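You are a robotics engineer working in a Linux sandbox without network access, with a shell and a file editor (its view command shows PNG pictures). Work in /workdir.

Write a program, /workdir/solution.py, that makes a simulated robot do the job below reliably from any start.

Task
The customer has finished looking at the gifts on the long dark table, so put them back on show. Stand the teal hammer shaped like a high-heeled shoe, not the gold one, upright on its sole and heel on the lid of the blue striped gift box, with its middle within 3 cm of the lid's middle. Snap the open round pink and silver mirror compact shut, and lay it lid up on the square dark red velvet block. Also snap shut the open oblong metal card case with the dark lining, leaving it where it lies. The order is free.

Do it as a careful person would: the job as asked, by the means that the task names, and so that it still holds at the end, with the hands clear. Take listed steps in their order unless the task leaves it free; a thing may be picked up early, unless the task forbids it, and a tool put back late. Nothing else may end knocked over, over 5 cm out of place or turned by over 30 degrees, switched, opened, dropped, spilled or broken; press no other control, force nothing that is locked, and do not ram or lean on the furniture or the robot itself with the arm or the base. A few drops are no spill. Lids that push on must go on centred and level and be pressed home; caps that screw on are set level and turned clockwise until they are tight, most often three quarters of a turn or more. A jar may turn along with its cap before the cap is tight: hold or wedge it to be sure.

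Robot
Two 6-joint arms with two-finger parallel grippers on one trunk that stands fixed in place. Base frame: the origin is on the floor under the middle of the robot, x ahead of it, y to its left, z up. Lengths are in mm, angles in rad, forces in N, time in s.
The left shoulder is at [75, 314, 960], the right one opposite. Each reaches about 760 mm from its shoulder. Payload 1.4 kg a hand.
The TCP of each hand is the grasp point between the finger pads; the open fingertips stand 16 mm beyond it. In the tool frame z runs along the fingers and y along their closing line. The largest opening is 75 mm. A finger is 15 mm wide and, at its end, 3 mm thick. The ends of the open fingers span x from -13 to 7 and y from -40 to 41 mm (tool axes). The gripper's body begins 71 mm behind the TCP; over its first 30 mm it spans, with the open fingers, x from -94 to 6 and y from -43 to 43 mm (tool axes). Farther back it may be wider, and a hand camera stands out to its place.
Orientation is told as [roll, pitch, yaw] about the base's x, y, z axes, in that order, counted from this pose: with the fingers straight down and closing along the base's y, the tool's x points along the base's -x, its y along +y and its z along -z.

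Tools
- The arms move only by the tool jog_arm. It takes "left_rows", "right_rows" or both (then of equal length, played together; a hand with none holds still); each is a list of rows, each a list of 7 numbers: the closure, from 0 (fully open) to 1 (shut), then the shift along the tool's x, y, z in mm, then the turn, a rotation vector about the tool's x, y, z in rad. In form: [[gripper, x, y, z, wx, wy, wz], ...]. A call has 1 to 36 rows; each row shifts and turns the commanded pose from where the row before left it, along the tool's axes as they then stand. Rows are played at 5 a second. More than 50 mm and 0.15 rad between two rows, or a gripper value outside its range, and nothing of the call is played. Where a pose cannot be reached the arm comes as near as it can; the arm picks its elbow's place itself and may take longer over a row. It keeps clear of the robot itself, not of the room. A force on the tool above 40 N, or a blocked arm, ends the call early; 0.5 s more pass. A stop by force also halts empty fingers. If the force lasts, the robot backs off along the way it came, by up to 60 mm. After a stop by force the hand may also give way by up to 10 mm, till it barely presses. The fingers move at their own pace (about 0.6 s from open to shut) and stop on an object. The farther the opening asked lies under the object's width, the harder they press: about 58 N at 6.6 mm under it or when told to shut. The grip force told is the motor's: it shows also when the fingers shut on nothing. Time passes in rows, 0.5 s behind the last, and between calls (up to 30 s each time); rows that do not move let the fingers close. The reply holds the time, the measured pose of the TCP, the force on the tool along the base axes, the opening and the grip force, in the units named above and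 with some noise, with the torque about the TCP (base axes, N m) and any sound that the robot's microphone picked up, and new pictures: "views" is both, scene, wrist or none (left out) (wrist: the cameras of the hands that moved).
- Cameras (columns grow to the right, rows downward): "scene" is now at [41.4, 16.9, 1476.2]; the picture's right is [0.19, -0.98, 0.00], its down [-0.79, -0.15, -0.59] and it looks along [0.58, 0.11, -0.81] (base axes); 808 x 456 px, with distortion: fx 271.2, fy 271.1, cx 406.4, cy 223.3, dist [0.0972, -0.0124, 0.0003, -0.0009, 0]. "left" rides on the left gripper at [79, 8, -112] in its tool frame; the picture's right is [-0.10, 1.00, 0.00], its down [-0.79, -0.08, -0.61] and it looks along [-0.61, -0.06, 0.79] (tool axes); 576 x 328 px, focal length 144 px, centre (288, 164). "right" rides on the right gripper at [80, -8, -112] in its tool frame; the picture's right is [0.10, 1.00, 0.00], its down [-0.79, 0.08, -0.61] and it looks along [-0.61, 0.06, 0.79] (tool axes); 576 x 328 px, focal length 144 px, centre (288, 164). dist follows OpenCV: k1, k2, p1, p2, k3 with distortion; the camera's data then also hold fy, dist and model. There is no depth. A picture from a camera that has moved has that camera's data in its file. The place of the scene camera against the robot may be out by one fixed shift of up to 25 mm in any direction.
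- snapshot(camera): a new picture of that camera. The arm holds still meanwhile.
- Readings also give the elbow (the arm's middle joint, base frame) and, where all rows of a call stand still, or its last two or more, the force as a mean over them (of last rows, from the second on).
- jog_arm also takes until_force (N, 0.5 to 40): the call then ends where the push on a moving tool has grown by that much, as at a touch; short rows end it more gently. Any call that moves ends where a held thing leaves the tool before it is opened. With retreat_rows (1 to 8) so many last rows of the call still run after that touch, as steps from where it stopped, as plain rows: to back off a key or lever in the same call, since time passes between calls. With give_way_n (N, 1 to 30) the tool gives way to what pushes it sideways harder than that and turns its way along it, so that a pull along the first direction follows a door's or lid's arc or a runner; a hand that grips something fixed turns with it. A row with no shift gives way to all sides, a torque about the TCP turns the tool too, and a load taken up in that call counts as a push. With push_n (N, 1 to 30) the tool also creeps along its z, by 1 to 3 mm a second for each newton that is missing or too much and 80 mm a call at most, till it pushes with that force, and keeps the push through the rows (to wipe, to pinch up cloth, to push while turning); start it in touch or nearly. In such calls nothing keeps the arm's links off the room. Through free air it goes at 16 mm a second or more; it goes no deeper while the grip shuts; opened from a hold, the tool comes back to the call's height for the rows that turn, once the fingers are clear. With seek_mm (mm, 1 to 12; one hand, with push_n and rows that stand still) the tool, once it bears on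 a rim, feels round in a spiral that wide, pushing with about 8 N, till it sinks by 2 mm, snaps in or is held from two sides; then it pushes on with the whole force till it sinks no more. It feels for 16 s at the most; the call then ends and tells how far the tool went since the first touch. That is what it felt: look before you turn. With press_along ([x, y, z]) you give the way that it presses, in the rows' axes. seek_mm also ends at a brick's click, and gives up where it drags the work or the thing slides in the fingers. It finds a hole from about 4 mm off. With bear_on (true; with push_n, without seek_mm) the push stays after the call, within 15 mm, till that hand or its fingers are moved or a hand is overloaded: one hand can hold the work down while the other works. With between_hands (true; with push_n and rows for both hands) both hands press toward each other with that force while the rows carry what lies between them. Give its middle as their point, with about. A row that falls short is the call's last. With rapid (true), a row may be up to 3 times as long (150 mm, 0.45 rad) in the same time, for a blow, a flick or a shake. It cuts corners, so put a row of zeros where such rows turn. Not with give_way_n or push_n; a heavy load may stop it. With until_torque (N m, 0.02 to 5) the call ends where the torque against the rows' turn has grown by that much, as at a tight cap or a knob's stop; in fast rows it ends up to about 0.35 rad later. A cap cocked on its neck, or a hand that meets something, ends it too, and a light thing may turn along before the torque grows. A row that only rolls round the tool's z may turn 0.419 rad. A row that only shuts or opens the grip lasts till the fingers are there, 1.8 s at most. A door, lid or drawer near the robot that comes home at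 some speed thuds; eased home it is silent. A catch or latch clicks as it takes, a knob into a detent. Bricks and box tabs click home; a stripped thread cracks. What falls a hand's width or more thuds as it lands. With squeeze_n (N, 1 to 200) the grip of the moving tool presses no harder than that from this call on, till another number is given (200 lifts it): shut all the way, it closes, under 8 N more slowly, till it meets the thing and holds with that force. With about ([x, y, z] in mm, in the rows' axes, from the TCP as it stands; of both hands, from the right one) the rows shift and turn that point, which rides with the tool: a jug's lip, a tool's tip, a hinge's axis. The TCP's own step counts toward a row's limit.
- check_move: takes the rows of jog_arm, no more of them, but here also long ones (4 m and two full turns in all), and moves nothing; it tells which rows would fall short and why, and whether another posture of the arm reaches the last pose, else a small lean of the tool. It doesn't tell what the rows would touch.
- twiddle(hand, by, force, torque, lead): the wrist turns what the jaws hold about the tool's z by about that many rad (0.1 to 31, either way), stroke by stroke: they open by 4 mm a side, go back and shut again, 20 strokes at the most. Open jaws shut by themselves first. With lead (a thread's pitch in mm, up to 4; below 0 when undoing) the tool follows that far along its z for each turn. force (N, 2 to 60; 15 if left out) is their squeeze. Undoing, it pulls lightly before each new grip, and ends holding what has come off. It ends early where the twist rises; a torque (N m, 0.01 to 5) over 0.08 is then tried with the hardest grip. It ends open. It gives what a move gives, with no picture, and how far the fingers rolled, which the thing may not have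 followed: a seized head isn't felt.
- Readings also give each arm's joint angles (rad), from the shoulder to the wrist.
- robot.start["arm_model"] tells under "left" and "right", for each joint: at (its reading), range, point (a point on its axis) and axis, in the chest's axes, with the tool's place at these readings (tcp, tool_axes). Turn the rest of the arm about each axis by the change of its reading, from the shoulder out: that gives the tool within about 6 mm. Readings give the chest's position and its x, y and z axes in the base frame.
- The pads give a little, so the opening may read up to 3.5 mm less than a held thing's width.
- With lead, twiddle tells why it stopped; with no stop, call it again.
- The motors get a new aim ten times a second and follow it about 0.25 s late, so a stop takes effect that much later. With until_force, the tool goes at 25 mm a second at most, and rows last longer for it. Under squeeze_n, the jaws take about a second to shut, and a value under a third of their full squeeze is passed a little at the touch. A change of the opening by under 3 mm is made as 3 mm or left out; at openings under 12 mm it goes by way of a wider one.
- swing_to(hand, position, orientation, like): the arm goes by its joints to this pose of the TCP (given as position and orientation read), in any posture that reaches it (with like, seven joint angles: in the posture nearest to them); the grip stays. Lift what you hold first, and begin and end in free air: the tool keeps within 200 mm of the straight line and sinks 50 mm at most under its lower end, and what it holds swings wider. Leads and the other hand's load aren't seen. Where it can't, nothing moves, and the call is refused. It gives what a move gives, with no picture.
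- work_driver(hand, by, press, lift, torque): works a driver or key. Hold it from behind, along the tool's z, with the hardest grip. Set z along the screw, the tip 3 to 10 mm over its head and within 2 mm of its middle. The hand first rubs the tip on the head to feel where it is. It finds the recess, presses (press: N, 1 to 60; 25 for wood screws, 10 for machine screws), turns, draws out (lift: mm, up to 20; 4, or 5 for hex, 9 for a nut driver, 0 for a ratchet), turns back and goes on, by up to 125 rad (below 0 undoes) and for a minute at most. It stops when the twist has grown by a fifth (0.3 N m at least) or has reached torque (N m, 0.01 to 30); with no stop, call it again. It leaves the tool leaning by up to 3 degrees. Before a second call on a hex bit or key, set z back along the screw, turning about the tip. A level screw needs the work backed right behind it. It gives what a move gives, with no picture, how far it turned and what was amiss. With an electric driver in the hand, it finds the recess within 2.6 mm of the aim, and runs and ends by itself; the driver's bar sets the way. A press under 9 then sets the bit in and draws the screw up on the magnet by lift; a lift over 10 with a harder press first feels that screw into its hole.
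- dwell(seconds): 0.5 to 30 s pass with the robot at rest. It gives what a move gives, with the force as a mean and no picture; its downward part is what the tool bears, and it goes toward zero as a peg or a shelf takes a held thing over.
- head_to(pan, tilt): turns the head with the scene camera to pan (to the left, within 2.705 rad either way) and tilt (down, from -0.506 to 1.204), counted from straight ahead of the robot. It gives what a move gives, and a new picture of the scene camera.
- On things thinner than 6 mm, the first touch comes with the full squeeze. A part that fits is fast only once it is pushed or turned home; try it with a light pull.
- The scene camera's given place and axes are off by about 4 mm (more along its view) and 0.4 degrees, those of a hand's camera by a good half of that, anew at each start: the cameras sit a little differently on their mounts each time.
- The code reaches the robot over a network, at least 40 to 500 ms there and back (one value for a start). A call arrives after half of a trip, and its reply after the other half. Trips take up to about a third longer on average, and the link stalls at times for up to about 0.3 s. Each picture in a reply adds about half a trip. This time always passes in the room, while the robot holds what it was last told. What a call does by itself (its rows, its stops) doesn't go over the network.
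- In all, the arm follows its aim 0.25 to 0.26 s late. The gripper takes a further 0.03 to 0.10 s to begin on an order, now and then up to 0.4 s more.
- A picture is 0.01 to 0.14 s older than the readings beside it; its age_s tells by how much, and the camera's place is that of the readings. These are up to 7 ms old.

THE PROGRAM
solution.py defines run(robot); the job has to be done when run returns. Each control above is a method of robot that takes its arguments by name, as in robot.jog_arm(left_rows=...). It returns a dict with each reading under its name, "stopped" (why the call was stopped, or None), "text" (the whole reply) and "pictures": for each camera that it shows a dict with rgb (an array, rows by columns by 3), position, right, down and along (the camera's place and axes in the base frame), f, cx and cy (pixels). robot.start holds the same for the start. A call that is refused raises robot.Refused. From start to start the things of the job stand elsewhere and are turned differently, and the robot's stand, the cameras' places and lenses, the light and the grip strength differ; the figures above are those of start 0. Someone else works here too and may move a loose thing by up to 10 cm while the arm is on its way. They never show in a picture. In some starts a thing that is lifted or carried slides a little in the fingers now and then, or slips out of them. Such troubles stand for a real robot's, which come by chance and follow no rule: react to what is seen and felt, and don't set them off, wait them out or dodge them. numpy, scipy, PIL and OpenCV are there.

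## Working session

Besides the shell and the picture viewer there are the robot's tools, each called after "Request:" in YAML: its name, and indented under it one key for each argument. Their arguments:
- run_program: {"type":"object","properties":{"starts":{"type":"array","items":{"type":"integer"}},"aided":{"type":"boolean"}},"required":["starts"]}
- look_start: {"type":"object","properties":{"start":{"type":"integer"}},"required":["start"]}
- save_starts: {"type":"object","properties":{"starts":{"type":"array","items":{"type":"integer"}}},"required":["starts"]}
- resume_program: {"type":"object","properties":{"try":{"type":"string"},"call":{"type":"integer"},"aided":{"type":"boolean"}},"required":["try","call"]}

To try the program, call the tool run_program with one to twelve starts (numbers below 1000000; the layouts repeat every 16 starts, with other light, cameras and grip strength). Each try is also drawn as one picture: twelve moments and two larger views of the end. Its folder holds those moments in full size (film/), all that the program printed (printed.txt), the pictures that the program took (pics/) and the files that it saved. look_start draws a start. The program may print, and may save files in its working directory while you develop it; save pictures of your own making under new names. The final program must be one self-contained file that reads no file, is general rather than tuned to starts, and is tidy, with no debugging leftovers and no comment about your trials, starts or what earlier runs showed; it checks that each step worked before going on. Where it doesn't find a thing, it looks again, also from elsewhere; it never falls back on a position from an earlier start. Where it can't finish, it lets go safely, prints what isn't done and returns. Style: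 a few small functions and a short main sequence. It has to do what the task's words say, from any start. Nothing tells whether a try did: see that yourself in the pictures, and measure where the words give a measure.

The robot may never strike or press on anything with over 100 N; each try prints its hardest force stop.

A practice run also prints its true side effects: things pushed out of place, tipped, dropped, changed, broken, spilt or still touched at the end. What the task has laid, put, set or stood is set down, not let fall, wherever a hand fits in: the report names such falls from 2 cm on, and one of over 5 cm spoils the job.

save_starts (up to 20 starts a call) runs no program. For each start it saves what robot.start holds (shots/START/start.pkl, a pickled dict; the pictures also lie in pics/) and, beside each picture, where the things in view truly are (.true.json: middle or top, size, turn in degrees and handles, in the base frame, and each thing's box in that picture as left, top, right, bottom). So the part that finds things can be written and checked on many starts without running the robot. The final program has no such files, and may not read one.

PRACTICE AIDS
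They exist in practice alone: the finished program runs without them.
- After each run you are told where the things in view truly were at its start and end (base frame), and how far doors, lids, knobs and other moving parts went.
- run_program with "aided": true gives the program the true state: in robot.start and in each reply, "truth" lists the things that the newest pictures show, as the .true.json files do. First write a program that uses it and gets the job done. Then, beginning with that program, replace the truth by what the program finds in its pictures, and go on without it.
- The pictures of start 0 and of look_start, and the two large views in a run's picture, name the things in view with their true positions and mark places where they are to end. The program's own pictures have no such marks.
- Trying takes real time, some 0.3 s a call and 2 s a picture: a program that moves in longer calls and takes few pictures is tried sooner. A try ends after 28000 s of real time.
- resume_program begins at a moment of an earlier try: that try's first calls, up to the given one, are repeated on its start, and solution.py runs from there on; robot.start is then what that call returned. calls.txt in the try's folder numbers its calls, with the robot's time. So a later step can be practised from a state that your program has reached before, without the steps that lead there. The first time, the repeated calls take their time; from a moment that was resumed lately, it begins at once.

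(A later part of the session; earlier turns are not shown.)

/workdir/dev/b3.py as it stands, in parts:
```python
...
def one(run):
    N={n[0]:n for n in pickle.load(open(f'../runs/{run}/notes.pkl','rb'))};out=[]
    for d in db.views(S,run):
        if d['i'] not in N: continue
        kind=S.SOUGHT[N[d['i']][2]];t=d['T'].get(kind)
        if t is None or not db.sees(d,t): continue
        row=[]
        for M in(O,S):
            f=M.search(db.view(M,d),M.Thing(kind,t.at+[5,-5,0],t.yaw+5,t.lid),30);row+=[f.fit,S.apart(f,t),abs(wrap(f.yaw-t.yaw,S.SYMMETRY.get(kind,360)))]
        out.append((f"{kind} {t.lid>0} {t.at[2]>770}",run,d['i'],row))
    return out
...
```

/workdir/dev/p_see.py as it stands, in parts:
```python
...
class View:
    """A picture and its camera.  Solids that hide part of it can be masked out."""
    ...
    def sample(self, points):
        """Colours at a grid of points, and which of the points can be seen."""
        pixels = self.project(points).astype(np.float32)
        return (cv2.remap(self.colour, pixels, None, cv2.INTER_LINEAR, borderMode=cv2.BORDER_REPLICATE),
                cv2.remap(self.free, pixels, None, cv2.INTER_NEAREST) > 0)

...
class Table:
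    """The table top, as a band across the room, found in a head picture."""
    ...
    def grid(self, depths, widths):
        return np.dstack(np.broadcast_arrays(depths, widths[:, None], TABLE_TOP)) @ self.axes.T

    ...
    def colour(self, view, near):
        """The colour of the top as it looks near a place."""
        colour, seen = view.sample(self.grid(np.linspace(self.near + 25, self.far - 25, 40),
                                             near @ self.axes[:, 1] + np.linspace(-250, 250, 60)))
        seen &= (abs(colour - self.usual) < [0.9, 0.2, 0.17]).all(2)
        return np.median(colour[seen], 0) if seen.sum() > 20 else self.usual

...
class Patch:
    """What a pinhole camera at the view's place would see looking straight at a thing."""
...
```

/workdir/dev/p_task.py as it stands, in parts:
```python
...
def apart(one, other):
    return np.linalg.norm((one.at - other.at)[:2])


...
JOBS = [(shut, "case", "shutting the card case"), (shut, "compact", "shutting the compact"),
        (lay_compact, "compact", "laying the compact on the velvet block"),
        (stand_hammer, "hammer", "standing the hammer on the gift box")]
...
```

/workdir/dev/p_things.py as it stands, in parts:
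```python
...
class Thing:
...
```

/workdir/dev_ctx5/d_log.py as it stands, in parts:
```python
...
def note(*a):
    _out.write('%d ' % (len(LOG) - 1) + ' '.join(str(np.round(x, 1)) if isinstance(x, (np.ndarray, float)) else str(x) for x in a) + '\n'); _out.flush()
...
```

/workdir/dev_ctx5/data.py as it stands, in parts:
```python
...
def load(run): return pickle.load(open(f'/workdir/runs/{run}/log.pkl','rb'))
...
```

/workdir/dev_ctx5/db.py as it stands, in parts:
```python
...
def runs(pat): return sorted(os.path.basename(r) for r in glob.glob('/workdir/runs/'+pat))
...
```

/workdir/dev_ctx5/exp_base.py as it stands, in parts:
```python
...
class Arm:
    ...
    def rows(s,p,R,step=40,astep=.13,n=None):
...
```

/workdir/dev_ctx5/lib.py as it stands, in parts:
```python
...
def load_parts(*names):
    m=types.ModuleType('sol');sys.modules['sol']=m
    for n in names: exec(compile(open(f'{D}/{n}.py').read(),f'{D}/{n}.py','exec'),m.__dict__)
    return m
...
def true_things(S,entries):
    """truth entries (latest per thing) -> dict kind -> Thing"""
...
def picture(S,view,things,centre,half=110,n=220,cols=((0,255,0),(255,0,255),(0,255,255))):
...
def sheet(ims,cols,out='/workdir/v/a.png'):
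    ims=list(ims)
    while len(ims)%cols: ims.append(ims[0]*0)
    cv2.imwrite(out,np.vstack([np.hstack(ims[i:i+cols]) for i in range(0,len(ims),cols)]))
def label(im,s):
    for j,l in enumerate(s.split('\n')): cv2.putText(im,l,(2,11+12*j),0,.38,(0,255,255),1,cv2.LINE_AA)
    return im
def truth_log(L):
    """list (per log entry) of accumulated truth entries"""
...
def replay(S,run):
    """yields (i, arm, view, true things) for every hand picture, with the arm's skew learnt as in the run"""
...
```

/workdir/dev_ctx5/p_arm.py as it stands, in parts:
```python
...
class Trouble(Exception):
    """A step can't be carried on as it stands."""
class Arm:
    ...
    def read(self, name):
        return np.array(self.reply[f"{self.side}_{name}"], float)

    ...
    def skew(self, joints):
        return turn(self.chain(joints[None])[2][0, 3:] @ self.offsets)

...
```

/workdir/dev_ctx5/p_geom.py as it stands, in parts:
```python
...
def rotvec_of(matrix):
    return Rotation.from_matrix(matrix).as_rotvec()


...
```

Request:
resume_program:
  try: "019_start219"
  call: 58

```text
start 219: the program ran to its end; ended at 134 s after 1 calls; force stops 0; side effects: compact lid is still touched; picture: runs/021_start219/film.png
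truly, at the start (base frame, mm): shoe hammer middle [541.0, 379.0, 798.0], turned 0.0 degrees; stock box lid middle [678.0, 80.0, 823.0], turned -90.0 degrees; pink mirror compact lid middle [618.0, -178.0, 793.0], turned to 100.1 degrees (shut 0.0, open 115.0); mirror compact middle [603.0, -146.0, 763.0], turned -155.0 degrees; velvet plinth middle [687.0, -290.0, 775.0], turned 52.0 degrees; teal card case lid middle [518.0, 123.0, 803.0], turned to 100.0 degrees (shut 0.0, open 115.0); shoe hammer middle [643.0, 450.0, 798.0], turned 0.0 degrees; card case middle [518.0, 80.0, 765.0], turned -90.0 degrees; order pad middle [470.0, 726.0, 766.0], turned -86.0 degrees; velvet corner middle [682.0, -247.0, 791.0], turned to 14.0 degrees (shut 0.0, open 26.0)
truly, at the end (base frame, mm): shoe hammer middle [541.0, 379.0, 798.0], turned 0.0 degrees; stock box lid middle [678.0, 80.0, 823.0], turned -90.0 degrees; pink mirror compact lid middle [608.0, -136.0, 793.0], turned to 65.0 degrees (shut 0.0, open 115.0); mirror compact middle [602.0, -119.0, 763.0], turned -162.0 degrees; velvet plinth middle [687.0, -290.0, 775.0], turned 52.0 degrees; teal card case lid middle [518.0, 79.0, 773.0], turned to -0.0 degrees (shut 0.0, open 115.0); brass tack middle [681.0, -240.0, 799.0], slid to 0.0 (shut 0.0, open 9.0); velvet corner middle [682.0, -247.0, 791.0], turned to 14.0 degrees (shut 0.0, open 26.0); stock box middle [678.0, 80.0, 794.0], turned -90.0 degrees; card case middle [518.0, 79.0, 765.0], turned -90.0 degrees; stock box lid middle [550.0, -526.0, 815.0], turned -89.0 degrees; stock box middle [550.0, -526.0, 790.0], turned -89.0 degrees; order pad middle [470.0, 726.0, 766.0], turned -86.0 degrees
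truly, parts that move: pink mirror compact lid turns from 0 (shut) to 115 (open) degrees: 100.1 at the start, 65 to 100.1 on the way, 65 at the end; teal card case lid turns from 0 (shut) to 115 (open) degrees: 100 at the start, -0 to 100 on the way, -0 at the end; velvet corner turns from 0 (shut) to 26 (open) degrees: 14 at the start, 14 to 14 on the way, 14 at the end; brass tack slides from 0 (shut) to 9 (open) mm: 0 at the start, 0 to 0 on the way, 0 at the end
133.4 [605.6, -144.5, 805.7] [0.018, -0.606, 0.295] 0.0
```

Request:
resume_program:
  try: "019_start219"
  call: 61

```text
start 219: the program ran to its end; ended at 137 s after 1 calls; force stops 0; side effects: compact lid is still touched; picture: runs/022_start219/film.png
truly, at the start (base frame, mm): shoe hammer middle [541.0, 379.0, 798.0], turned 0.0 degrees; stock box lid middle [678.0, 80.0, 823.0], turned -90.0 degrees; pink mirror compact lid middle [618.0, -178.0, 793.0], turned to 100.1 degrees (shut 0.0, open 115.0); mirror compact middle [603.0, -146.0, 763.0], turned -155.0 degrees; velvet plinth middle [687.0, -290.0, 775.0], turned 52.0 degrees; teal card case lid middle [518.0, 123.0, 803.0], turned to 100.0 degrees (shut 0.0, open 115.0); shoe hammer middle [643.0, 450.0, 798.0], turned 0.0 degrees; card case middle [518.0, 80.0, 765.0], turned -90.0 degrees; order pad middle [470.0, 726.0, 766.0], turned -86.0 degrees; velvet corner middle [682.0, -247.0, 791.0], turned to 14.0 degrees (shut 0.0, open 26.0)
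truly, at the end (base frame, mm): shoe hammer middle [541.0, 379.0, 798.0], turned 0.0 degrees; stock box lid middle [678.0, 80.0, 823.0], turned -90.0 degrees; pink mirror compact lid middle [603.0, -120.0, 788.0], turned to 43.7 degrees (shut 0.0, open 115.0); mirror compact middle [600.0, -111.0, 763.0], turned -165.0 degrees; velvet plinth middle [687.0, -290.0, 775.0], turned 52.0 degrees; teal card case lid middle [518.0, 79.0, 773.0], turned to -0.0 degrees (shut 0.0, open 115.0); brass tack middle [681.0, -240.0, 799.0], slid to 0.0 (shut 0.0, open 9.0); velvet corner middle [682.0, -247.0, 791.0], turned to 14.0 degrees (shut 0.0, open 26.0); stock box middle [678.0, 80.0, 794.0], turned -90.0 degrees; card case middle [518.0, 79.0, 765.0], turned -90.0 degrees; stock box middle [550.0, -526.0, 790.0], turned -89.0 degrees; stock box lid middle [550.0, -526.0, 815.0], turned -89.0 degrees; order pad middle [470.0, 726.0, 766.0], turned -86.0 degrees
truly, parts that move: pink mirror compact lid turns from 0 (shut) to 115 (open) degrees: 100.1 at the start, 43.7 to 100.1 on the way, 43.7 at the end; teal card case lid turns from 0 (shut) to 115 (open) degrees: 100 at the start, -0 to 100 on the way, -0 at the end; velvet corner turns from 0 (shut) to 26 (open) degrees: 14 at the start, 14 to 14 on the way, 14 at the end; brass tack slides from 0 (shut) to 9 (open) mm: 0 at the start, 0 to 0 on the way, 0 at the end
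136.5 [602.4, -142.1, 792.6] [0.023, -0.588, 0.293] 0.0
```

Request:
resume_program:
  try: "019_start219"
  call: 64

```text
start 219: the program ran to its end; ended at 140 s after 1 calls; force stops 0; side effects: none; picture: runs/023_start219/film.png
truly, at the start (base frame, mm): shoe hammer middle [541.0, 379.0, 798.0], turned 0.0 degrees; stock box lid middle [678.0, 80.0, 823.0], turned -90.0 degrees; pink mirror compact lid middle [618.0, -178.0, 793.0], turned to 100.1 degrees (shut 0.0, open 115.0); mirror compact middle [603.0, -146.0, 763.0], turned -155.0 degrees; velvet plinth middle [687.0, -290.0, 775.0], turned 52.0 degrees; teal card case lid middle [518.0, 123.0, 803.0], turned to 100.0 degrees (shut 0.0, open 115.0); shoe hammer middle [643.0, 450.0, 798.0], turned 0.0 degrees; card case middle [518.0, 80.0, 765.0], turned -90.0 degrees; order pad middle [470.0, 726.0, 766.0], turned -86.0 degrees; velvet corner middle [682.0, -247.0, 791.0], turned to 14.0 degrees (shut 0.0, open 26.0)
truly, at the end (base frame, mm): shoe hammer middle [541.0, 379.0, 798.0], turned 0.0 degrees; stock box lid middle [678.0, 80.0, 823.0], turned -90.0 degrees; pink mirror compact lid middle [602.0, -118.0, 788.0], turned to 43.6 degrees (shut 0.0, open 115.0); mirror compact middle [600.0, -109.0, 763.0], turned -165.0 degrees; velvet plinth middle [687.0, -290.0, 775.0], turned 52.0 degrees; teal card case lid middle [518.0, 79.0, 773.0], turned to -0.0 degrees (shut 0.0, open 115.0); brass tack middle [681.0, -240.0, 799.0], slid to 0.0 (shut 0.0, open 9.0); velvet corner middle [682.0, -247.0, 791.0], turned to 14.0 degrees (shut 0.0, open 26.0); stock box middle [678.0, 80.0, 794.0], turned -90.0 degrees; card case middle [518.0, 79.0, 765.0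], turned -90.0 degrees; stock box middle [550.0, -526.0, 790.0], turned -89.0 degrees; stock box lid middle [550.0, -526.0, 815.0], turned -89.0 degrees; order pad middle [470.0, 726.0, 766.0], turned -86.0 degrees
truly, parts that move: pink mirror compact lid turns from 0 (shut) to 115 (open) degrees: 100.1 at the start, 43.6 to 100.1 on the way, 43.6 at the end; teal card case lid turns from 0 (shut) to 115 (open) degrees: 100 at the start, -0 to 100 on the way, -0 at the end; velvet corner turns from 0 (shut) to 26 (open) degrees: 14 at the start, 14 to 14 on the way, 14 at the end; brass tack slides from 0 (shut) to 9 (open) mm: 0 at the start, 0 to 0 on the way, 0 at the end
139.5 [599.5, -143.0, 779.7] [0.021, -0.578, 0.293] 0.0
```

```bash
cd /workdir/dev; ./mk.sh p_geom.py p_things.py p_see.py p_arm.py p_task.py; cat > u8.py <<'E'
import db;from lib import *
S=load_parts('p_geom','p_things');rows=[]
for r in [x for p in sys.argv[1:] for x in db.runs(p)]:
    L=load(r);TL=truth_log(L);N=pickle.load(open(f'../runs/{r}/notes.pkl','rb'));T=[true_things(S,t) for t in TL]
    c=[t['compact'] for t in T];k=[j for j in range(1,len(c)) if c[j].lid!=c[j-1].lid]
    if not k: continue
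    n0=[n for n in N if n[2]=='compact' and n[0]<k[0]][-1];side=n0[1]
    b=[n for n in N if n[2]=='block' and n[1]==side]
    e=(n0[3]['at']-c[n0[0]].at)@c[n0[0]].axes
    tr=open(f'../runs/{r}/trace.txt').read().split('\n');tt=[l.split() for l in tr if ' touch ' in l]
    press=[t for t in tt if int(t[0])>n0[0]][0]
    after=[n for n in N if n[1]==side and len(n[4]['load'])]
    rows.append((np.linalg.norm(c[k[0]].at-c[k[0]-1].at),r,side[0],n0[4]['rise'],b[0][4]['rise'] if b else 99,after[0][4]['rise'] if after else 99,e[0],e[1],press[2]))
for x in sorted(rows,reverse=True): print('slid %2.0f %s %s rise0 %.0f block %.0f later %.0f  err %.0f %.0f press %s'%x)
E
python3 u8.py '015*' '016*' '017*' '020*'
```

```text
1096 ../solution.py
slid  8 017_start53 r rise0 0 block 8 later 5  err 3 -0 press 0.6
slid  5 020_start219 r rise0 0 block -1 later -3  err -0 -9 press 6.7
slid  4 016_start47 r rise0 0 block 99 later 99  err -4 4 press 3.9
slid  4 015_start32 r rise0 0 block -1 later 0  err -0 1 press 2.6
slid  3 016_start46 r rise0 0 block 2 later 1  err 7 -2 press 4.3
slid  3 017_start49 r rise0 0 block 1 later -0  err -10 -5 press 5.7
slid  3 017_start48 r rise0 0 block 0 later -2  err -3 2 press 2.3
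slid  3 017_start40 r rise0 0 block -4 later -3  err 5 -2 press -0.3
slid  3 016_start33 r rise0 0 block -3 later -3  err -6 -3 press 5.1
slid  2 017_start50 r rise0 0 block 5 later 6  err 3 0 press 0.4
slid  2 017_start47 r rise0 0 block 99 later 99  err -4 4 press 5.6
slid  2 016_start41 r rise0 0 block 4 later 2  err -3 -3 press 0.8
slid  2 015_start16 r rise0 0 block 0 later 0  err -3 3 press 2.6
slid  2 015_start10 r rise0 0 block -3 later -3  err 2 9 press 2.6
slid  1 017_start34 r rise0 0 block 6 later 8  err 0 -0 press 0.4
slid  1 016_start40 r rise0 0 block -4 later -2  err 4 -2 press 1.6
slid  1 015_start39 r rise0 0 block 1 later -2  err 4 -8 press 5.7
slid  1 015_start37 r rise0 0 block 6 later 7  err 2 2 press 0.5
slid  1 020_start114 r rise0 0 block 4 later 5  err 2 3 press 0.4
slid  1 017_start61 r rise0 0 block 5 later 3  err -1 5 press 5.8
slid  1 017_start56 r rise0 0 block 4 later 7  err 2 2 press -0.7
slid  1 016_start61 r rise0 0 block 6 later 3  err 0 -5 press 6.6
slid  1 016_start42 r rise0 0 block -4 later -3  err 1 2 press 2.0
slid  1 015_start43 r rise0 0 block -2 later -4  err 3 -11 press 6.7
slid  0 017_start55 r rise0 0 block 2 later -1  err 3 -6 press 5.5
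slid  0 017_start54 r rise0 0 block -0 later -1  err -5 3 press 7.6
slid  0 017_start52 r rise0 0 block -5 later -9  err 14 -1 press 1.0
slid  0 016_start51 r rise0 2 block 8 later 5  err -4 3 press 3.0
slid  0 016_start44 r rise0 0 block 0 later 1  err -2 -1 press -0.6
slid  0 016_start38 r rise0 0 block -3 later -5  err -7 -2 press 7.3
slid  0 016_start36 r rise0 0 block -9 later -10  err 12 -3 press 1.4
slid  0 016_start34 r rise0 0 block 7 later 7  err 0 -0 press -12.8
slid  0 015_start8 r rise0 0 block -2 later -1  err 5 -1 press -0.6
slid  0 015_start45 r rise0 0 block 6 later 3  err 2 -1 press 6.0
slid  0 015_start35 r rise0 1 block 1 later 7  err 0 1 press 2.0
slid  0 015_start28 r rise0 0 block -2 later 1  err 2 0 press -0.5
```

```bash
cd /workdir/dev; cat > d_stress.py <<'E'


# ---- test only: cut first strokes short, and forget things in mid-job
import random
_cut, _shut, _behind, _touch, _recover, _carry = set(), shut, behind_lid, Arm.touch_down, recover, carry
def shut(shop, name):
    global behind_lid
    if name in _cut: return _shut(shop, name)
    _cut.add(name); stop = random.uniform(25, 70); note('cut at', stop)
    def fail(*a, **k): raise Trouble('forced')
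    behind_lid = lambda t, a, g: _behind(t, max(a, stop) if g == 3 else a, g); Arm.touch_down = fail
    try: return _shut(shop, name)
    finally: behind_lid, Arm.touch_down = _behind, _touch
def recover(shop, name):
    _recover(shop, name)
    if random.random() < 0.5: shop.things.pop(name, None); note('forgot', name)
def carry(shop, arm, name, *a):
    _carry(shop, arm, name, *a); shop.things.pop(name, None); note('forgot', name)
JOBS[:2] = [(shut, n, j) for _, n, j in JOBS[:2]]
E
./mk.sh p_geom.py p_things.py p_see.py p_arm.py p_task.py d_log.py d_stress.py
```

```text
1164 ../solution.py
```

Request:
run_program:
  starts: [219,300,301,302,303,304,305,307]
  aided: true

```text
start 219: the program ran to its end; ended at 643 s after 266 calls; force stops 0; side effects: none; picture: runs/024_start219/film.png
truly, at the start (base frame, mm): shoe hammer middle [541.0, 379.0, 798.0], turned 0.0 degrees; stock box lid middle [678.0, 80.0, 823.0], turned -90.0 degrees; pink mirror compact lid middle [618.0, -178.0, 793.0], turned to 100.1 degrees (shut 0.0, open 115.0); mirror compact middle [603.0, -146.0, 763.0], turned -155.0 degrees; velvet plinth middle [687.0, -290.0, 775.0], turned 52.0 degrees; teal card case lid middle [518.0, 123.0, 803.0], turned to 100.0 degrees (shut 0.0, open 115.0); shoe hammer middle [643.0, 450.0, 798.0], turned 0.0 degrees; card case middle [518.0, 80.0, 765.0], turned -90.0 degrees; order pad middle [470.0, 726.0, 766.0], turned -86.0 degrees; velvet corner middle [682.0, -247.0, 791.0], turned to 14.0 degrees (shut 0.0, open 26.0)
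truly, at the end (base frame, mm): shoe hammer middle [683.0, 78.0, 871.0], turned -56.0 degrees; stock box lid middle [678.0, 80.0, 823.0], turned -90.0 degrees; pink mirror compact lid middle [685.0, -298.0, 800.0], turned to -0.0 degrees (shut 0.0, open 115.0); mirror compact middle [685.0, -298.0, 793.0], turned -154.0 degrees; velvet plinth middle [687.0, -290.0, 775.0], turned 52.0 degrees; teal card case lid middle [519.0, 79.0, 773.0], turned to -0.0 degrees (shut 0.0, open 115.0); order pad middle [470.0, 726.0, 766.0], turned -86.0 degrees
truly, parts that move: pink mirror compact lid turns from 0 (shut) to 115 (open) degrees: 100.1 at the start, -0 to 100.1 on the way, -0 at the end; teal card case lid turns from 0 (shut) to 115 (open) degrees: 100 at the start, -0 to 100 on the way, -0 at the end; velvet corner turns from 0 (shut) to 26 (open) degrees: 14 at the start, 14 to 14 on the way, 14 at the end; brass tack slides from 0 (shut) to 9 (open) mm: 0 at the start, 0 to 0 on the way, 0 at the end

start 300: the program ran to its end; ended at 2133 s after 595 calls; force stops 0; side effects: none; picture: runs/024_start300/film.png
truly, at the start (base frame, mm): shoe hammer middle [522.0, 268.0, 798.0], turned 0.0 degrees; stock box lid middle [590.0, 89.0, 823.0], turned -90.0 degrees; pink mirror compact lid middle [380.0, -253.0, 793.0], turned to 100.1 degrees (shut 0.0, open 115.0); mirror compact middle [415.0, -247.0, 763.0], turned 99.0 degrees; velvet plinth middle [461.0, -116.0, 775.0], turned 11.0 degrees; teal card case lid middle [430.0, 132.0, 803.0], turned to 100.0 degrees (shut 0.0, open 115.0); velvet corner middle [486.0, -80.0, 791.0], turned to 14.0 degrees (shut 0.0, open 26.0); shoe hammer middle [555.0, 459.0, 798.0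], turned 0.0 degrees; card case middle [430.0, 89.0, 765.0], turned -90.0 degrees; stock box lid middle [550.0, -476.0, 815.0], turned -89.0 degrees
truly, at the end (base frame, mm): shoe hammer middle [522.0, 268.0, 798.0], turned 0.0 degrees; stock box lid middle [590.0, 89.0, 823.0], turned -90.0 degrees; pink mirror compact lid middle [417.0, -247.0, 770.0], turned to -0.0 degrees (shut 0.0, open 115.0); mirror compact middle [416.0, -247.0, 763.0], turned 99.0 degrees; velvet plinth middle [461.0, -116.0, 775.0], turned 11.0 degrees; teal card case lid middle [430.0, 132.0, 803.0], turned to 100.0 degrees (shut 0.0, open 115.0); order pad middle [470.0, 776.0, 766.0], turned -86.0 degrees; shoe hammer middle [555.0, 459.0, 798.0], turned 0.0 degrees
truly, parts that move: pink mirror compact lid turns from 0 (shut) to 115 (open) degrees: 100.1 at the start, -0 to 100.1 on the way, -0 at the end; teal card case lid turns from 0 (shut) to 115 (open) degrees: 100 at the start, 100 to 100 on the way, 100 at the end; velvet corner turns from 0 (shut) to 26 (open) degrees: 14 at the start, 14 to 14 on the way, 14 at the end; brass tack slides from 0 (shut) to 9 (open) mm: 0 at the start, 0 to 0 on the way, 0 at the end

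start 301: the program ran to its end; ended at 880 s after 229 calls; force stops 0; side effects: none; picture: runs/024_start301/film.png
truly, at the start (base frame, mm): shoe hammer middle [573.0, 205.0, 798.0], turned 0.0 degrees; stock box lid middle [723.0, 80.0, 823.0], turned -90.0 degrees; pink mirror compact lid middle [629.0, -27.0, 793.0], turned to 100.1 degrees (shut 0.0, open 115.0); mirror compact middle [594.0, -30.0, 763.0], turned -85.0 degrees; velvet plinth middle [698.0, -154.0, 775.0], turned 101.0 degrees; teal card case lid middle [563.0, 123.0, 803.0], turned to 100.0 degrees (shut 0.0, open 115.0); card case middle [563.0, 80.0, 765.0], turned -90.0 degrees; velvet corner middle [662.0, -130.0, 791.0], turned to 14.0 degrees (shut 0.0, open 26.0); order pad middle [520.0, 726.0, 766.0], turned -86.0 degrees; shoe hammer middle [688.0, 450.0, 798.0], turned 0.0 degrees
truly, at the end (base frame, mm): shoe hammer middle [731.0, 80.0, 871.0], turned -47.0 degrees; stock box lid middle [723.0, 80.0, 823.0], turned -90.0 degrees; pink mirror compact lid middle [698.0, -167.0, 800.0], turned to -0.0 degrees (shut 0.0, open 115.0); velvet plinth middle [698.0, -154.0, 775.0], turned 101.0 degrees; teal card case lid middle [564.0, 96.0, 800.0], turned to 56.5 degrees (shut 0.0, open 115.0)
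truly, parts that move: pink mirror compact lid turns from 0 (shut) to 115 (open) degrees: 100.1 at the start, -0 to 100.3 on the way, -0 at the end; teal card case lid turns from 0 (shut) to 115 (open) degrees: 100 at the start, 56.5 to 100 on the way, 56.5 at the end; velvet corner turns from 0 (shut) to 26 (open) degrees: 14 at the start, 13.9 to 14 on the way, 13.9 at the end; brass tack slides from 0 (shut) to 9 (open) mm: 0 at the start, 0 to 0 on the way, 0 at the end

start 302: the program ran to its end; ended at 601 s after 254 calls; force stops 0; side effects: none; picture: runs/024_start302/film.png
truly, at the start (base frame, mm): shoe hammer middle [618.0, 253.0, 798.0], turned 0.0 degrees; stock box lid middle [590.0, 91.0, 823.0], turned -90.0 degrees; pink mirror compact lid middle [465.0, -46.0, 793.0], turned to 100.1 degrees (shut 0.0, open 115.0); mirror compact middle [463.0, -11.0, 763.0], turned -177.0 degrees; velvet plinth middle [586.0, -113.0, 775.0], turned -167.0 degrees; teal card case lid middle [430.0, 134.0, 803.0], turned to 100.0 degrees (shut 0.0, open 115.0); velvet corner middle [563.0, -150.0, 791.0], turned to 14.0 degrees (shut 0.0, open 26.0); shoe hammer middle [555.0, 461.0, 798.0], turned 0.0 degrees; card case middle [430.0, 91.0, 765.0], turned -90.0 degrees; stock box middle [590.0, 91.0, 794.0], turned -90.0 degrees; order pad middle [470.0, 776.0, 766.0], turned -86.0 degrees
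truly, at the end (base frame, mm): shoe hammer middle [597.0, 81.0, 871.0], turned -55.0 degrees; stock box lid middle [591.0, 91.0, 823.0], turned -90.0 degrees; pink mirror compact lid middle [596.0, -107.0, 800.0], turned to -0.0 degrees (shut 0.0, open 115.0); mirror compact middle [595.0, -107.0, 793.0], turned 157.0 degrees; velvet plinth middle [586.0, -113.0, 775.0], turned -167.0 degrees; teal card case lid middle [430.0, 90.0, 773.0], turned to -0.0 degrees (shut 0.0, open 115.0); order pad middle [470.0, 776.0, 766.0], turned -86.0 degrees; shoe hammer middle [555.0, 461.0, 798.0], turned 0.0 degrees
truly, parts that move: pink mirror compact lid turns from 0 (shut) to 115 (open) degrees: 100.1 at the start, -0 to 100.1 on the way, -0 at the end; teal card case lid turns from 0 (shut) to 115 (open) degrees: 100 at the start, -0 to 100 on the way, -0 at the end; velvet corner turns from 0 (shut) to 26 (open) degrees: 14 at the start, 14 to 14 on the way, 14 at the end; brass tack slides from 0 (shut) to 9 (open) mm: 0 at the start, 0 to 0 on the way, 0 at the end

start 303: the program ran to its end; ended at 470 s after 203 calls; force stops 0; side effects: none; picture: runs/024_start303/film.png
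truly, at the start (base frame, mm): shoe hammer middle [454.0, 485.0, 798.0], turned 0.0 degrees; stock box lid middle [540.0, 201.0, 823.0], turned -90.0 degrees; pink mirror compact lid middle [441.0, 35.0, 793.0], turned to 100.1 degrees (shut 0.0, open 115.0); mirror compact middle [465.0, 10.0, 763.0], turned 44.0 degrees; velvet plinth middle [627.0, 36.0, 775.0], turned 40.0 degrees; teal card case lid middle [380.0, 244.0, 803.0], turned to 100.0 degrees (shut 0.0, open 115.0); shoe hammer middle [505.0, 571.0, 798.0], turned 0.0 degrees; card case middle [380.0, 201.0, 765.0], turned -90.0 degrees; order pad middle [420.0, 776.0, 766.0], turned -86.0 degrees; stock box middle [540.0, 201.0, 794.0], turned -90.0 degrees; velvet corner middle [631.0, 79.0, 791.0], turned to 14.0 degrees (shut 0.0, open 26.0)
truly, at the end (base frame, mm): shoe hammer middle [548.0, 194.0, 871.0], turned -66.0 degrees; stock box lid middle [540.0, 201.0, 823.0], turned -90.0 degrees; pink mirror compact lid middle [627.0, 28.0, 800.0], turned to -0.0 degrees (shut 0.0, open 115.0); velvet plinth middle [627.0, 36.0, 775.0], turned 40.0 degrees; teal card case lid middle [380.0, 201.0, 773.0], turned to -0.0 degrees (shut 0.0, open 115.0); shoe hammer middle [505.0, 571.0, 798.0], turned 0.0 degrees; order pad middle [420.0, 776.0, 766.0], turned -86.0 degrees; stock box lid middle [500.0, -476.0, 815.0], turned -89.0 degrees; stock box middle [500.0, -476.0, 790.0], turned -89.0 degrees
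truly, parts that move: pink mirror compact lid turns from 0 (shut) to 115 (open) degrees: 100.1 at the start, -0 to 100.1 on the way, -0 at the end; teal card case lid turns from 0 (shut) to 115 (open) degrees: 100 at the start, -0 to 100 on the way, -0 at the end; velvet corner turns from 0 (shut) to 26 (open) degrees: 14 at the start, 14 to 14 on the way, 14 at the end; brass tack slides from 0 (shut) to 9 (open) mm: 0 at the start, 0 to 0 on the way, 0 at the end

start 304: the program ran to its end; ended at 1517 s after 360 calls; force stops 0; side effects: none; picture: runs/024_start304/film.png
truly, at the start (base frame, mm): shoe hammer middle [522.0, 503.0, 798.0], turned 0.0 degrees; stock box lid middle [540.0, 202.0, 823.0], turned -90.0 degrees; pink mirror compact lid middle [453.0, -72.0, 793.0], turned to 100.1 degrees (shut 0.0, open 115.0); mirror compact middle [442.0, -105.0, 763.0], turned -19.0 degrees; velvet plinth middle [601.0, -16.0, 775.0], turned -152.0 degrees; teal card case lid middle [380.0, 245.0, 803.0], turned to 100.0 degrees (shut 0.0, open 115.0); card case middle [380.0, 202.0, 765.0], turned -90.0 degrees; stock box middle [540.0, 202.0, 794.0], turned -90.0 degrees; velvet corner middle [589.0, -58.0, 791.0], turned to 14.0 degrees (shut 0.0, open 26.0); shoe hammer middle [505.0, 572.0, 798.0], turned 0.0 degrees
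truly, at the end (base frame, mm): shoe hammer middle [545.0, 197.0, 871.0], turned -60.0 degrees; stock box lid middle [540.0, 202.0, 823.0], turned -90.0 degrees; pink mirror compact lid middle [608.0, -8.0, 800.0], turned to -0.0 degrees (shut 0.0, open 115.0); mirror compact middle [608.0, -8.0, 793.0], turned -15.0 degrees; velvet plinth middle [601.0, -16.0, 775.0], turned -151.0 degrees; teal card case lid middle [380.0, 213.0, 796.0], turned to 43.4 degrees (shut 0.0, open 115.0); shoe hammer middle [505.0, 572.0, 798.0], turned 0.0 degrees; order pad middle [420.0, 726.0, 766.0], turned -86.0 degrees; stock box lid middle [500.0, -526.0, 815.0], turned -89.0 degrees; stock box middle [500.0, -526.0, 790.0], turned -89.0 degrees
truly, parts that move: pink mirror compact lid turns from 0 (shut) to 115 (open) degrees: 100.1 at the start, -0 to 100.1 on the way, -0 at the end; teal card case lid turns from 0 (shut) to 115 (open) degrees: 100 at the start, 43.4 to 100 on the way, 43.4 at the end; velvet corner turns from 0 (shut) to 26 (open) degrees: 14 at the start, 14 to 14 on the way, 14 at the end; brass tack slides from 0 (shut) to 9 (open) mm: 0 at the start, 0 to 0 on the way, 0 at the end

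start 305: the program ran to its end; ended at 934 s after 317 calls; force stops 0; side effects: none; picture: runs/024_start305/film.png
truly, at the start (base frame, mm): shoe hammer middle [414.0, 474.0, 798.0], turned 0.0 degrees; stock box lid middle [540.0, 183.0, 823.0], turned -90.0 degrees; pink mirror compact lid middle [438.0, -18.0, 793.0], turned to 100.1 degrees (shut 0.0, open 115.0); mirror compact middle [429.0, -52.0, 763.0], turned -14.0 degrees; velvet plinth middle [541.0, -115.0, 775.0], turned -160.0 degrees; teal card case lid middle [380.0, 226.0, 803.0], turned to 100.0 degrees (shut 0.0, open 115.0); card case middle [380.0, 183.0, 765.0], turned -90.0 degrees; stock box middle [540.0, 183.0, 794.0], turned -90.0 degrees; velvet corner middle [523.0, -155.0, 791.0], turned to 14.0 degrees (shut 0.0, open 26.0); shoe hammer middle [505.0, 553.0, 798.0], turned 0.0 degrees
truly, at the end (base frame, mm): shoe hammer middle [547.0, 171.0, 871.0], turned -61.0 degrees; stock box lid middle [540.0, 183.0, 823.0], turned -90.0 degrees; pink mirror compact lid middle [543.0, -110.0, 800.0], turned to -0.0 degrees (shut 0.0, open 115.0); mirror compact middle [543.0, -110.0, 793.0], turned -67.0 degrees; velvet plinth middle [541.0, -115.0, 775.0], turned -160.0 degrees; teal card case lid middle [380.0, 182.0, 773.0], turned to -0.0 degrees (shut 0.0, open 115.0); order pad middle [420.0, 726.0, 766.0], turned -86.0 degrees; shoe hammer middle [505.0, 553.0, 798.0], turned 0.0 degrees; stock box lid middle [500.0, -526.0, 815.0], turned -89.0 degrees; stock box middle [500.0, -526.0, 790.0], turned -89.0 degrees
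truly, parts that move: pink mirror compact lid turns from 0 (shut) to 115 (open) degrees: 100.1 at the start, -0 to 100.1 on the way, -0 at the end; teal card case lid turns from 0 (shut) to 115 (open) degrees: 100 at the start, -0 to 100 on the way, -0 at the end; velvet corner turns from 0 (shut) to 26 (open) degrees: 14 at the start, 13.9 to 14 on the way, 13.9 at the end; brass tack slides from 0 (shut) to 9 (open) mm: 0 at the start, 0 to 0 on the way, 0 at the end

start 307: the program ran to its end; ended at 1206 s after 317 calls; force stops 0; side effects: none; picture: runs/024_start307/film.png
truly, at the start (base frame, mm): shoe hammer middle [686.0, 121.0, 798.0], turned 0.0 degrees; stock box lid middle [640.0, -66.0, 823.0], turned -90.0 degrees; pink mirror compact lid middle [546.0, -388.0, 793.0], turned to 100.1 degrees (shut 0.0, open 115.0); mirror compact middle [513.0, -378.0, 763.0], turned -107.0 degrees; velvet plinth middle [714.0, -361.0, 775.0], turned 146.0 degrees; teal card case lid middle [480.0, -23.0, 803.0], turned to 100.0 degrees (shut 0.0, open 115.0); shoe hammer middle [605.0, 304.0, 798.0], turned 0.0 degrees; card case middle [480.0, -66.0, 765.0], turned -90.0 degrees; stock box lid middle [600.0, -526.0, 815.0], turned -89.0 degrees
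truly, at the end (base frame, mm): shoe hammer middle [649.0, -74.0, 871.0], turned -55.0 degrees; stock box lid middle [640.0, -66.0, 823.0], turned -90.0 degrees; pink mirror compact lid middle [548.0, -306.0, 770.0], turned to -0.0 degrees (shut 0.0, open 115.0); mirror compact middle [548.0, -307.0, 763.0], turned 155.0 degrees; velvet plinth middle [714.0, -361.0, 775.0], turned 146.0 degrees; teal card case lid middle [481.0, -62.0, 790.0], turned to 30.2 degrees (shut 0.0, open 115.0)
truly, parts that move: pink mirror compact lid turns from 0 (shut) to 115 (open) degrees: 100.1 at the start, -0 to 100.1 on the way, -0 at the end; teal card case lid turns from 0 (shut) to 115 (open) degrees: 100 at the start, 30.2 to 100 on the way, 30.2 at the end; velvet corner turns from 0 (shut) to 26 (open) degrees: 14 at the start, 14 to 14 on the way, 14 at the end; brass tack slides from 0 (shut) to 9 (open) mm: 0 at the start, 0 to 0 on the way, 0 at the end
```

```bash
cd /workdir/runs; head -32 024_start300/trace.txt | cut -c1-140; for s in 219 300 301 302 303 304 305 307; do echo "== $s"; grep -h "TROUBLE\|Not done\|forgot" 024_start$s/trace.txt | cut -d' ' -f2- | sed 's/TROUBLE //' | uniq -c | awk '{$1=$1};1' | tr '\n' ';' | cut -c1-520; echo; done
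```

```text
0 cut at 42.2
5 survey blue box (602 102 760) yaw -90 lid 0 fit 0.82 shown 1.00
5 survey teal hammer (530 281 760) yaw 0 lid 0 fit 0.64 shown 1.00
5 survey gold hammer (564 472 760) yaw 0 lid 0 fit 0.44 shown 1.00
5 survey velvet block (470 -103 760) yaw 10 lid 0 fit 0.72 shown 1.00
5 survey case (442 102 760) yaw -89 lid 100 fit 0.77 shown 1.00
5 survey compact (425 -234 760) yaw 13 lid 100 fit 0.73 shown 1.00
9 spot case case (464 182 760) yaw 180 lid 100 fit 0.75 shown 0.95 rise 0.0
12 spot case case (445 211 760) yaw 147 lid 100 fit 0.72 shown 0.98 rise 0.0
12 plan [500. 174. 840.] h-13 t8
17 check case [-0.7  1.2 -0.1]
21 check case [12.6 -6.4  2.8]
28 TROUBLE forced
28 Setback with the case: forced.
30 forgot case
34 survey blue box (602 92 760) yaw -88 lid 0 fit 0.66 shown 0.69
34 survey teal hammer (530 281 760) yaw 0 lid 0 fit 0.64 shown 1.00
34 survey gold hammer (564 472 760) yaw 0 lid 0 fit 0.44 shown 1.00
34 survey velvet block (470 -103 760) yaw 10 lid 0 fit 0.72 shown 1.00
34 survey case (442 102 760) yaw -88 lid 100 fit 0.76 shown 1.00
34 survey compact (425 -234 760) yaw 13 lid 100 fit 0.73 shown 1.00
37 spot case case (424 85 760) yaw -91 lid 100 fit 0.86 shown 1.00 rise -4.1
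37 plan [423. 156. 840.] h-31 t-0
41 TROUBLE the case isn't where it was
41 Setback with the case: the case isn't where it was.
43 forgot case
47 survey blue box (585 85 760) yaw -89 lid 0 fit 0.57 shown 0.61
47 survey teal hammer (530 281 760) yaw 0 lid 0 fit 0.64 shown 1.00
47 survey gold hammer (564 472 760) yaw 0 lid 0 fit 0.44 shown 1.00
47 survey velvet block (454 -117 760) yaw 9 lid 0 fit 0.82 shown 0.98
47 survey case (441 102 760) yaw -88 lid 100 fit 0.76 shown 1.00
47 survey compact (425 -234 760) yaw 13 lid 100 fit 0.73 shown 1.00
== 219
2 forced;1 the compact isn't where it was;1 forgot compact;1 the compact isn't where it was;1 forgot compact;1 the compact isn't where it was;1 forgot compact;1 the compact isn't where it was;1 forgot compact;1 forgot hammer;

== 300
1 forced;1 forgot case;1 the case isn't where it was;1 forgot case;1 the catch doesn't click;1 the case isn't where it was;1 forgot case;1 the case isn't where it was;1 forgot case;1 the case isn't where it was;1 forgot case;2 the case isn't where it was;1 forgot case;1 the catch doesn't click;1 forgot case;1 the case isn't where it was;1 forgot case;1 Not done: shutting the card case.;1 forced;7 the compact isn't where it was;1 forgot compact;2 the compact isn't where it was;1 forgot compact;1 the compact isn't wh

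== 301
1 forced;1 forgot case;1 there is no sign of the case;1 forgot case;2 there is no sign of the case;1 forgot case;1 there is no sign of the case;1 forgot case;2 there is no sign of the case;1 forgot case;2 there is no sign of the case;1 forgot case;1 there is no sign of the case;1 Not done: shutting the card case.;1 forced;2 forgot compact;1 forgot hammer;

== 302
2 forced;2 forgot compact;1 the hammer isn't where it was;1 forgot hammer;

== 303
1 the case isn't where it was;1 forced;1 forgot compact;1 forgot hammer;

== 304
1 forced;1 forgot case;2 the case can't be made out;1 forgot case;3 the case can't be made out;1 forgot case;1 the case can't be made out;1 forgot case;2 the case can't be made out;1 forgot case;1 the case can't be made out;1 forgot case;1 Not done: shutting the card case.;1 forced;2 forgot compact;1 forgot hammer;

== 305
2 forced;1 forgot compact;1 the compact isn't where it was;1 forgot compact;2 the compact isn't where it was;1 forgot compact;1 the compact isn't where it was;1 forgot compact;1 the compact isn't where it was;1 forgot compact;2 the compact isn't where it was;2 forgot compact;1 forgot hammer;

== 307
1 forced;1 forgot case;3 it is out of reach;1 forgot case;1 it is out of reach;1 forgot case;4 it is out of reach;1 forgot case;1 it is out of reach;1 Not done: shutting the card case.;1 the compact isn't where it was;1 forgot compact;1 the compact isn't where it was;1 forgot compact;2 the compact isn't where it was;1 forgot compact;4 the compact isn't where it was;1 forgot compact;1 the compact isn't where it was;1 forgot compact;2 the compact isn't where it was;1 forgot compact;1 Not done: laying the compact on t
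```

```bash
cd /workdir/dev; cat > u9.py <<'E'
# u9.py run:i,i,... : hand pictures with the found thing (green) and the truth (magenta), camera as the run saw it
import db;from lib import *
S=load_parts('p_geom','p_things','p_see','p_arm','p_task');ims=[]
for a in sys.argv[1:]:
    run,I=a.split(':');I=[int(i) for i in I.split(',')];N={n[0]:n for n in pickle.load(open(f'../runs/{run}/notes.pkl','rb'))}
    for i,arm,v,T in replay(S,run):
        if i>max(I): break
        if i not in I: continue
        n=N[max(j for j in N if j<=i)];f=S.Thing(**n[3]);t=T[f.kind];v.at[2]+=n[4]['rise']
        k=np.degrees(arm.sightings[-1][1]);u=np.degrees(S.rotvec_of(arm.skew(arm.joints)))
        print(run,i,'skew seen',k.round(1),'used',u.round(1),'found',f.at.round(),round(f.yaw),f.lid,'%.2f'%f.fit,'true',t.at.round(),round(t.yaw),t.lid)
        ims.append(label(picture(S,v,[f,t],(f.middle+t.middle)/2,max(110,S.apart(f,t)*1.3),300),f'{run[9:]} {i}'))
sheet(ims,4)
E
python3 u9.py 024_start300:9,12,37,41 ; python3 - <<'E'
import cv2,numpy as np,glob
P=sorted(glob.glob('/workdir/runs/024_start300/pics/*left.png'))[1:3]
a=cv2.imread('/workdir/v/a.png');b=np.hstack([cv2.imread(p) for p in P]);b=np.pad(b,((0,0),(0,a.shape[1]-b.shape[1]),(0,0)))
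cv2.imwrite('/workdir/v/a.png',np.vstack([a,b]))
E
```

```text
024_start300 9 skew seen [-0.3  1.4  6.9] used [-0.3  1.4  6.8] found [464. 182. 760.] -180 100.0 0.75 true [430.  89. 760.] -90 100
024_start300 12 skew seen [0.2 0.6 6.7] used [0.2 0.8 6.8] found [445. 211. 760.] -213 100.0 0.72 true [430.  89. 760.] -90 100
024_start300 37 skew seen [0.5 1.1 6.9] used [0.3 1.  6.7] found [424.  85. 760.] -91 100.0 0.86 true [430.  89. 760.] -90 100
024_start300 41 skew seen [0.4 0.8 6.8] used [0.3 1.  6.7] found [424.  85. 760.] -91 100.0 0.86 true [430.  89. 760.] -90 100
```

View /workdir/v/a.png

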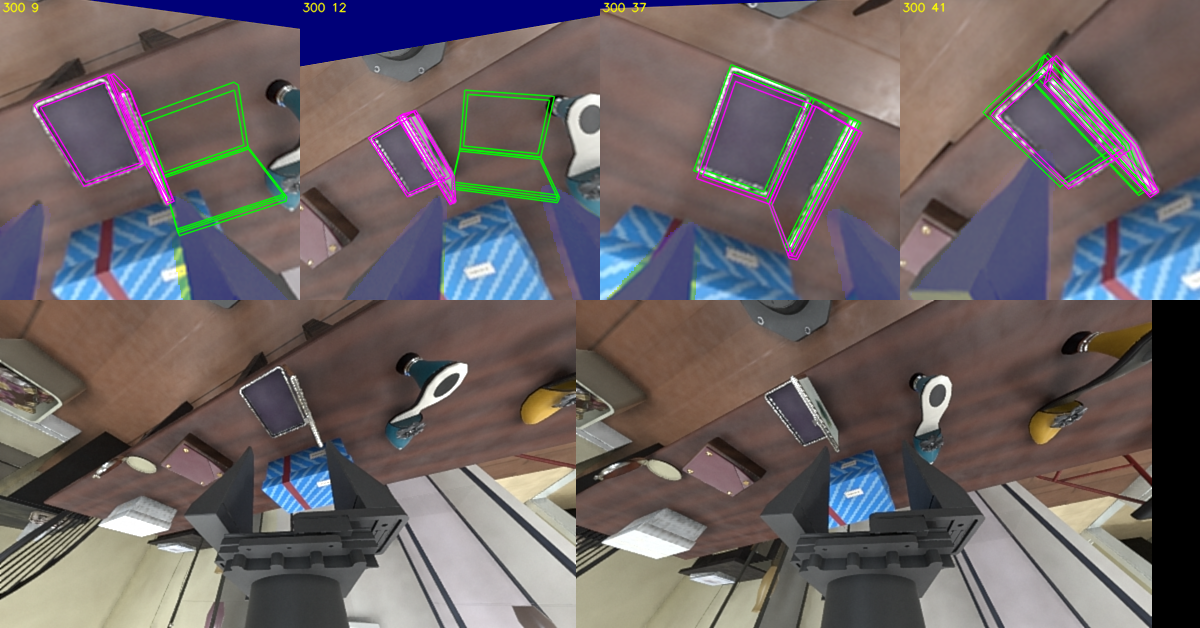

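```bash
cd /workdir/dev; cat > u10.py <<'E'
import db;from lib import *
S=load_parts('p_geom','p_things','p_see','p_arm','p_task')
run='024_start300';L=load(run);p=[o['pictures']['scene'] for n,k,o in L if n=='head_to'][0];v=S.View(p);t=S.Table(v)
print(t.near,t.far,t.usual.round(2),np.degrees(S.rotvec_of(t.axes)).round(1))
depths=np.arange(150.,1000,30);print(np.c_[depths,np.median(v.sample(t.grid(depths,np.linspace(-450,450,90)))[0],0)-t.usual].round(2)[:24].tolist())
ims=[]
for i,arm,v,T in replay(S,run):
    th=S.Thing('case',np.array([464,182,760.]),180,100.)
    print(i,'table colour',v.table.colour(v,th.at).round(2),'at ghost',v.sample(np.array([[[464,182,760.]]]))[0].round(2),'case',v.sample(np.array([[[430,89,770.]]]))[0].round(2))
    P=S.Patch(v,th,60,1.5)
    for k in('metal','lining','other','bright'): ims.append(label(cv2.resize(np.uint8(127+127*np.clip(P.maps[k],-1,1))[...,None].repeat(3,2),(280,280)),k))
    break
sheet(ims,4);a=cv2.imread('/workdir/v/a.png');b=p['rgb'][...,::-1];cv2.imwrite('/workdir/v/a.png',np.vstack([a,np.pad(b,((0,0),(0,a.shape[1]-b.shape[1]),(0,0)))]))
E
python3 u10.py
```

```text
387.0 765.0 [ 4.33  0.5  -0.27] [0. 0. 0.]
[[150.0, 0.01, -0.26, 0.09], [180.0, 0.02, -0.26, 0.09], [210.0, 0.26, -0.03, -0.07], [240.0, 0.03, -0.02, -0.07], [270.0, -0.07, -0.02, -0.06], [300.0, -0.04, -0.04, -0.05], [330.0, 0.04, -0.02, -0.08], [360.0, -0.14, -0.01, -0.1], [390.0, -0.22, 0.03, -0.02], [420.0, 0.02, 0.0, -0.01], [450.0, -0.04, -0.01, 0.0], [480.0, -0.02, 0.0, 0.0], [510.0, 0.0, -0.0, -0.0], [540.0, -0.05, -0.01, 0.0], [570.0, 0.0, 0.01, -0.0], [600.0, -0.01, -0.0, 0.0], [630.0, 0.0, -0.0, 0.0], [660.0, 0.05, 0.01, -0.01], [690.0, 0.02, 0.01, -0.0], [720.0, 0.06, 0.02, -0.01], [750.0, -0.03, 0.01, -0.02], [780.0, -0.16, -0.18, -0.03], [810.0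, 0.04, -0.25, 0.07], [840.0, 0.03, -0.25, 0.07]]
9 table colour [ 4.33  0.5  -0.27] at ghost [[[ 4.31  0.24 -0.07]]] case [[[4.39 0.1  0.21]]]
```

View /workdir/v/a.png

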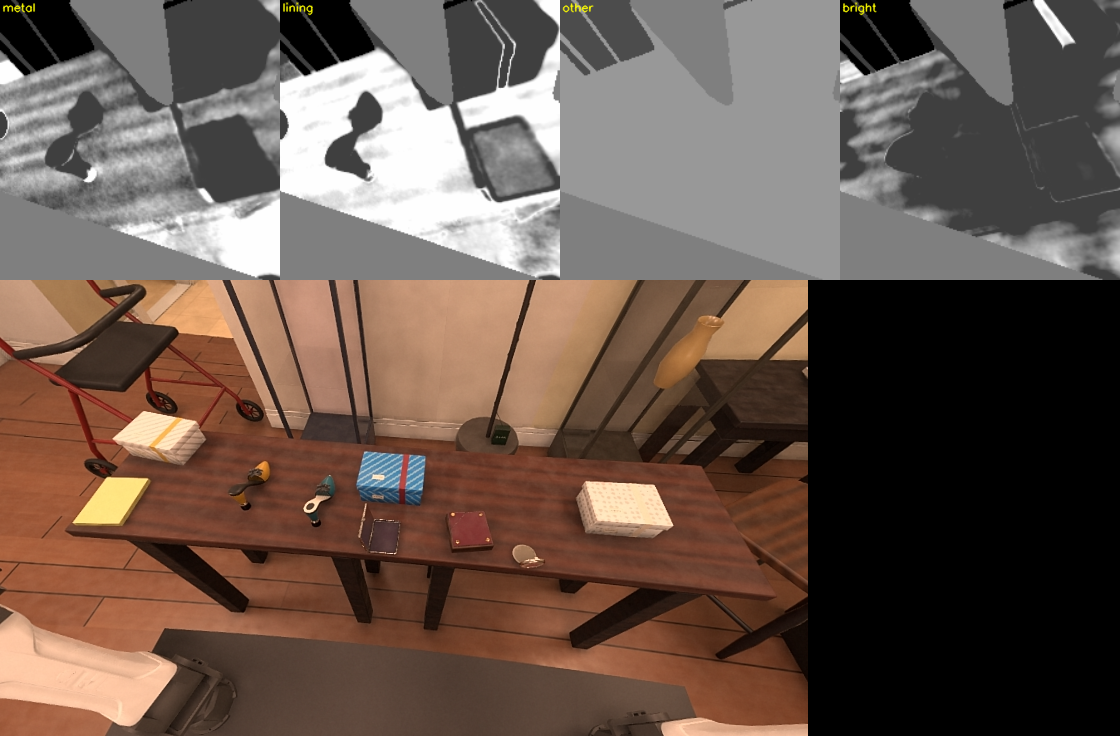

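Request:
save_starts:
  starts: [400,401,402,403,404,405,406,407,408,409,410,411,412,413,414,415,416,417,418,419]

```text
shots/400: start.pkl, pics/000_scene.true.json, pics/000_right.true.json, pics/000_left.true.json
shots/401: start.pkl, pics/000_scene.true.json, pics/000_right.true.json, pics/000_left.true.json
shots/402: start.pkl, pics/000_scene.true.json, pics/000_right.true.json, pics/000_left.true.json
shots/403: start.pkl, pics/000_scene.true.json, pics/000_right.true.json, pics/000_left.true.json
shots/404: start.pkl, pics/000_scene.true.json, pics/000_right.true.json, pics/000_left.true.json
shots/405: start.pkl, pics/000_scene.true.json, pics/000_right.true.json, pics/000_left.true.json
shots/406: start.pkl, pics/000_scene.true.json, pics/000_right.true.json, pics/000_left.true.json
shots/407: start.pkl, pics/000_scene.true.json, pics/000_right.true.json, pics/000_left.true.json
shots/408: start.pkl, pics/000_scene.true.json, pics/000_right.true.json, pics/000_left.true.json
shots/409: start.pkl, pics/000_scene.true.json, pics/000_right.true.json, pics/000_left.true.json
shots/410: start.pkl, pics/000_scene.true.json, pics/000_right.true.json, pics/000_left.true.json
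shots/411: start.pkl, pics/000_scene.true.json, pics/000_right.true.json, pics/000_left.true.json
shots/412: start.pkl, pics/000_scene.true.json, pics/000_right.true.json, pics/000_left.true.json
shots/413: start.pkl, pics/000_scene.true.json, pics/000_right.true.json, pics/000_left.true.json
shots/414: start.pkl, pics/000_scene.true.json, pics/000_right.true.json, pics/000_left.true.json
shots/415: start.pkl, pics/000_scene.true.json, pics/000_right.true.json, pics/000_left.true.json
shots/416: start.pkl, pics/000_scene.true.json, pics/000_right.true.json, pics/000_left.true.json
shots/417: start.pkl, pics/000_scene.true.json, pics/000_right.true.json, pics/000_left.true.json
shots/418: start.pkl, pics/000_scene.true.json, pics/000_right.true.json, pics/000_left.true.json
shots/419: start.pkl, pics/000_scene.true.json, pics/000_right.true.json, pics/000_left.true.json
```

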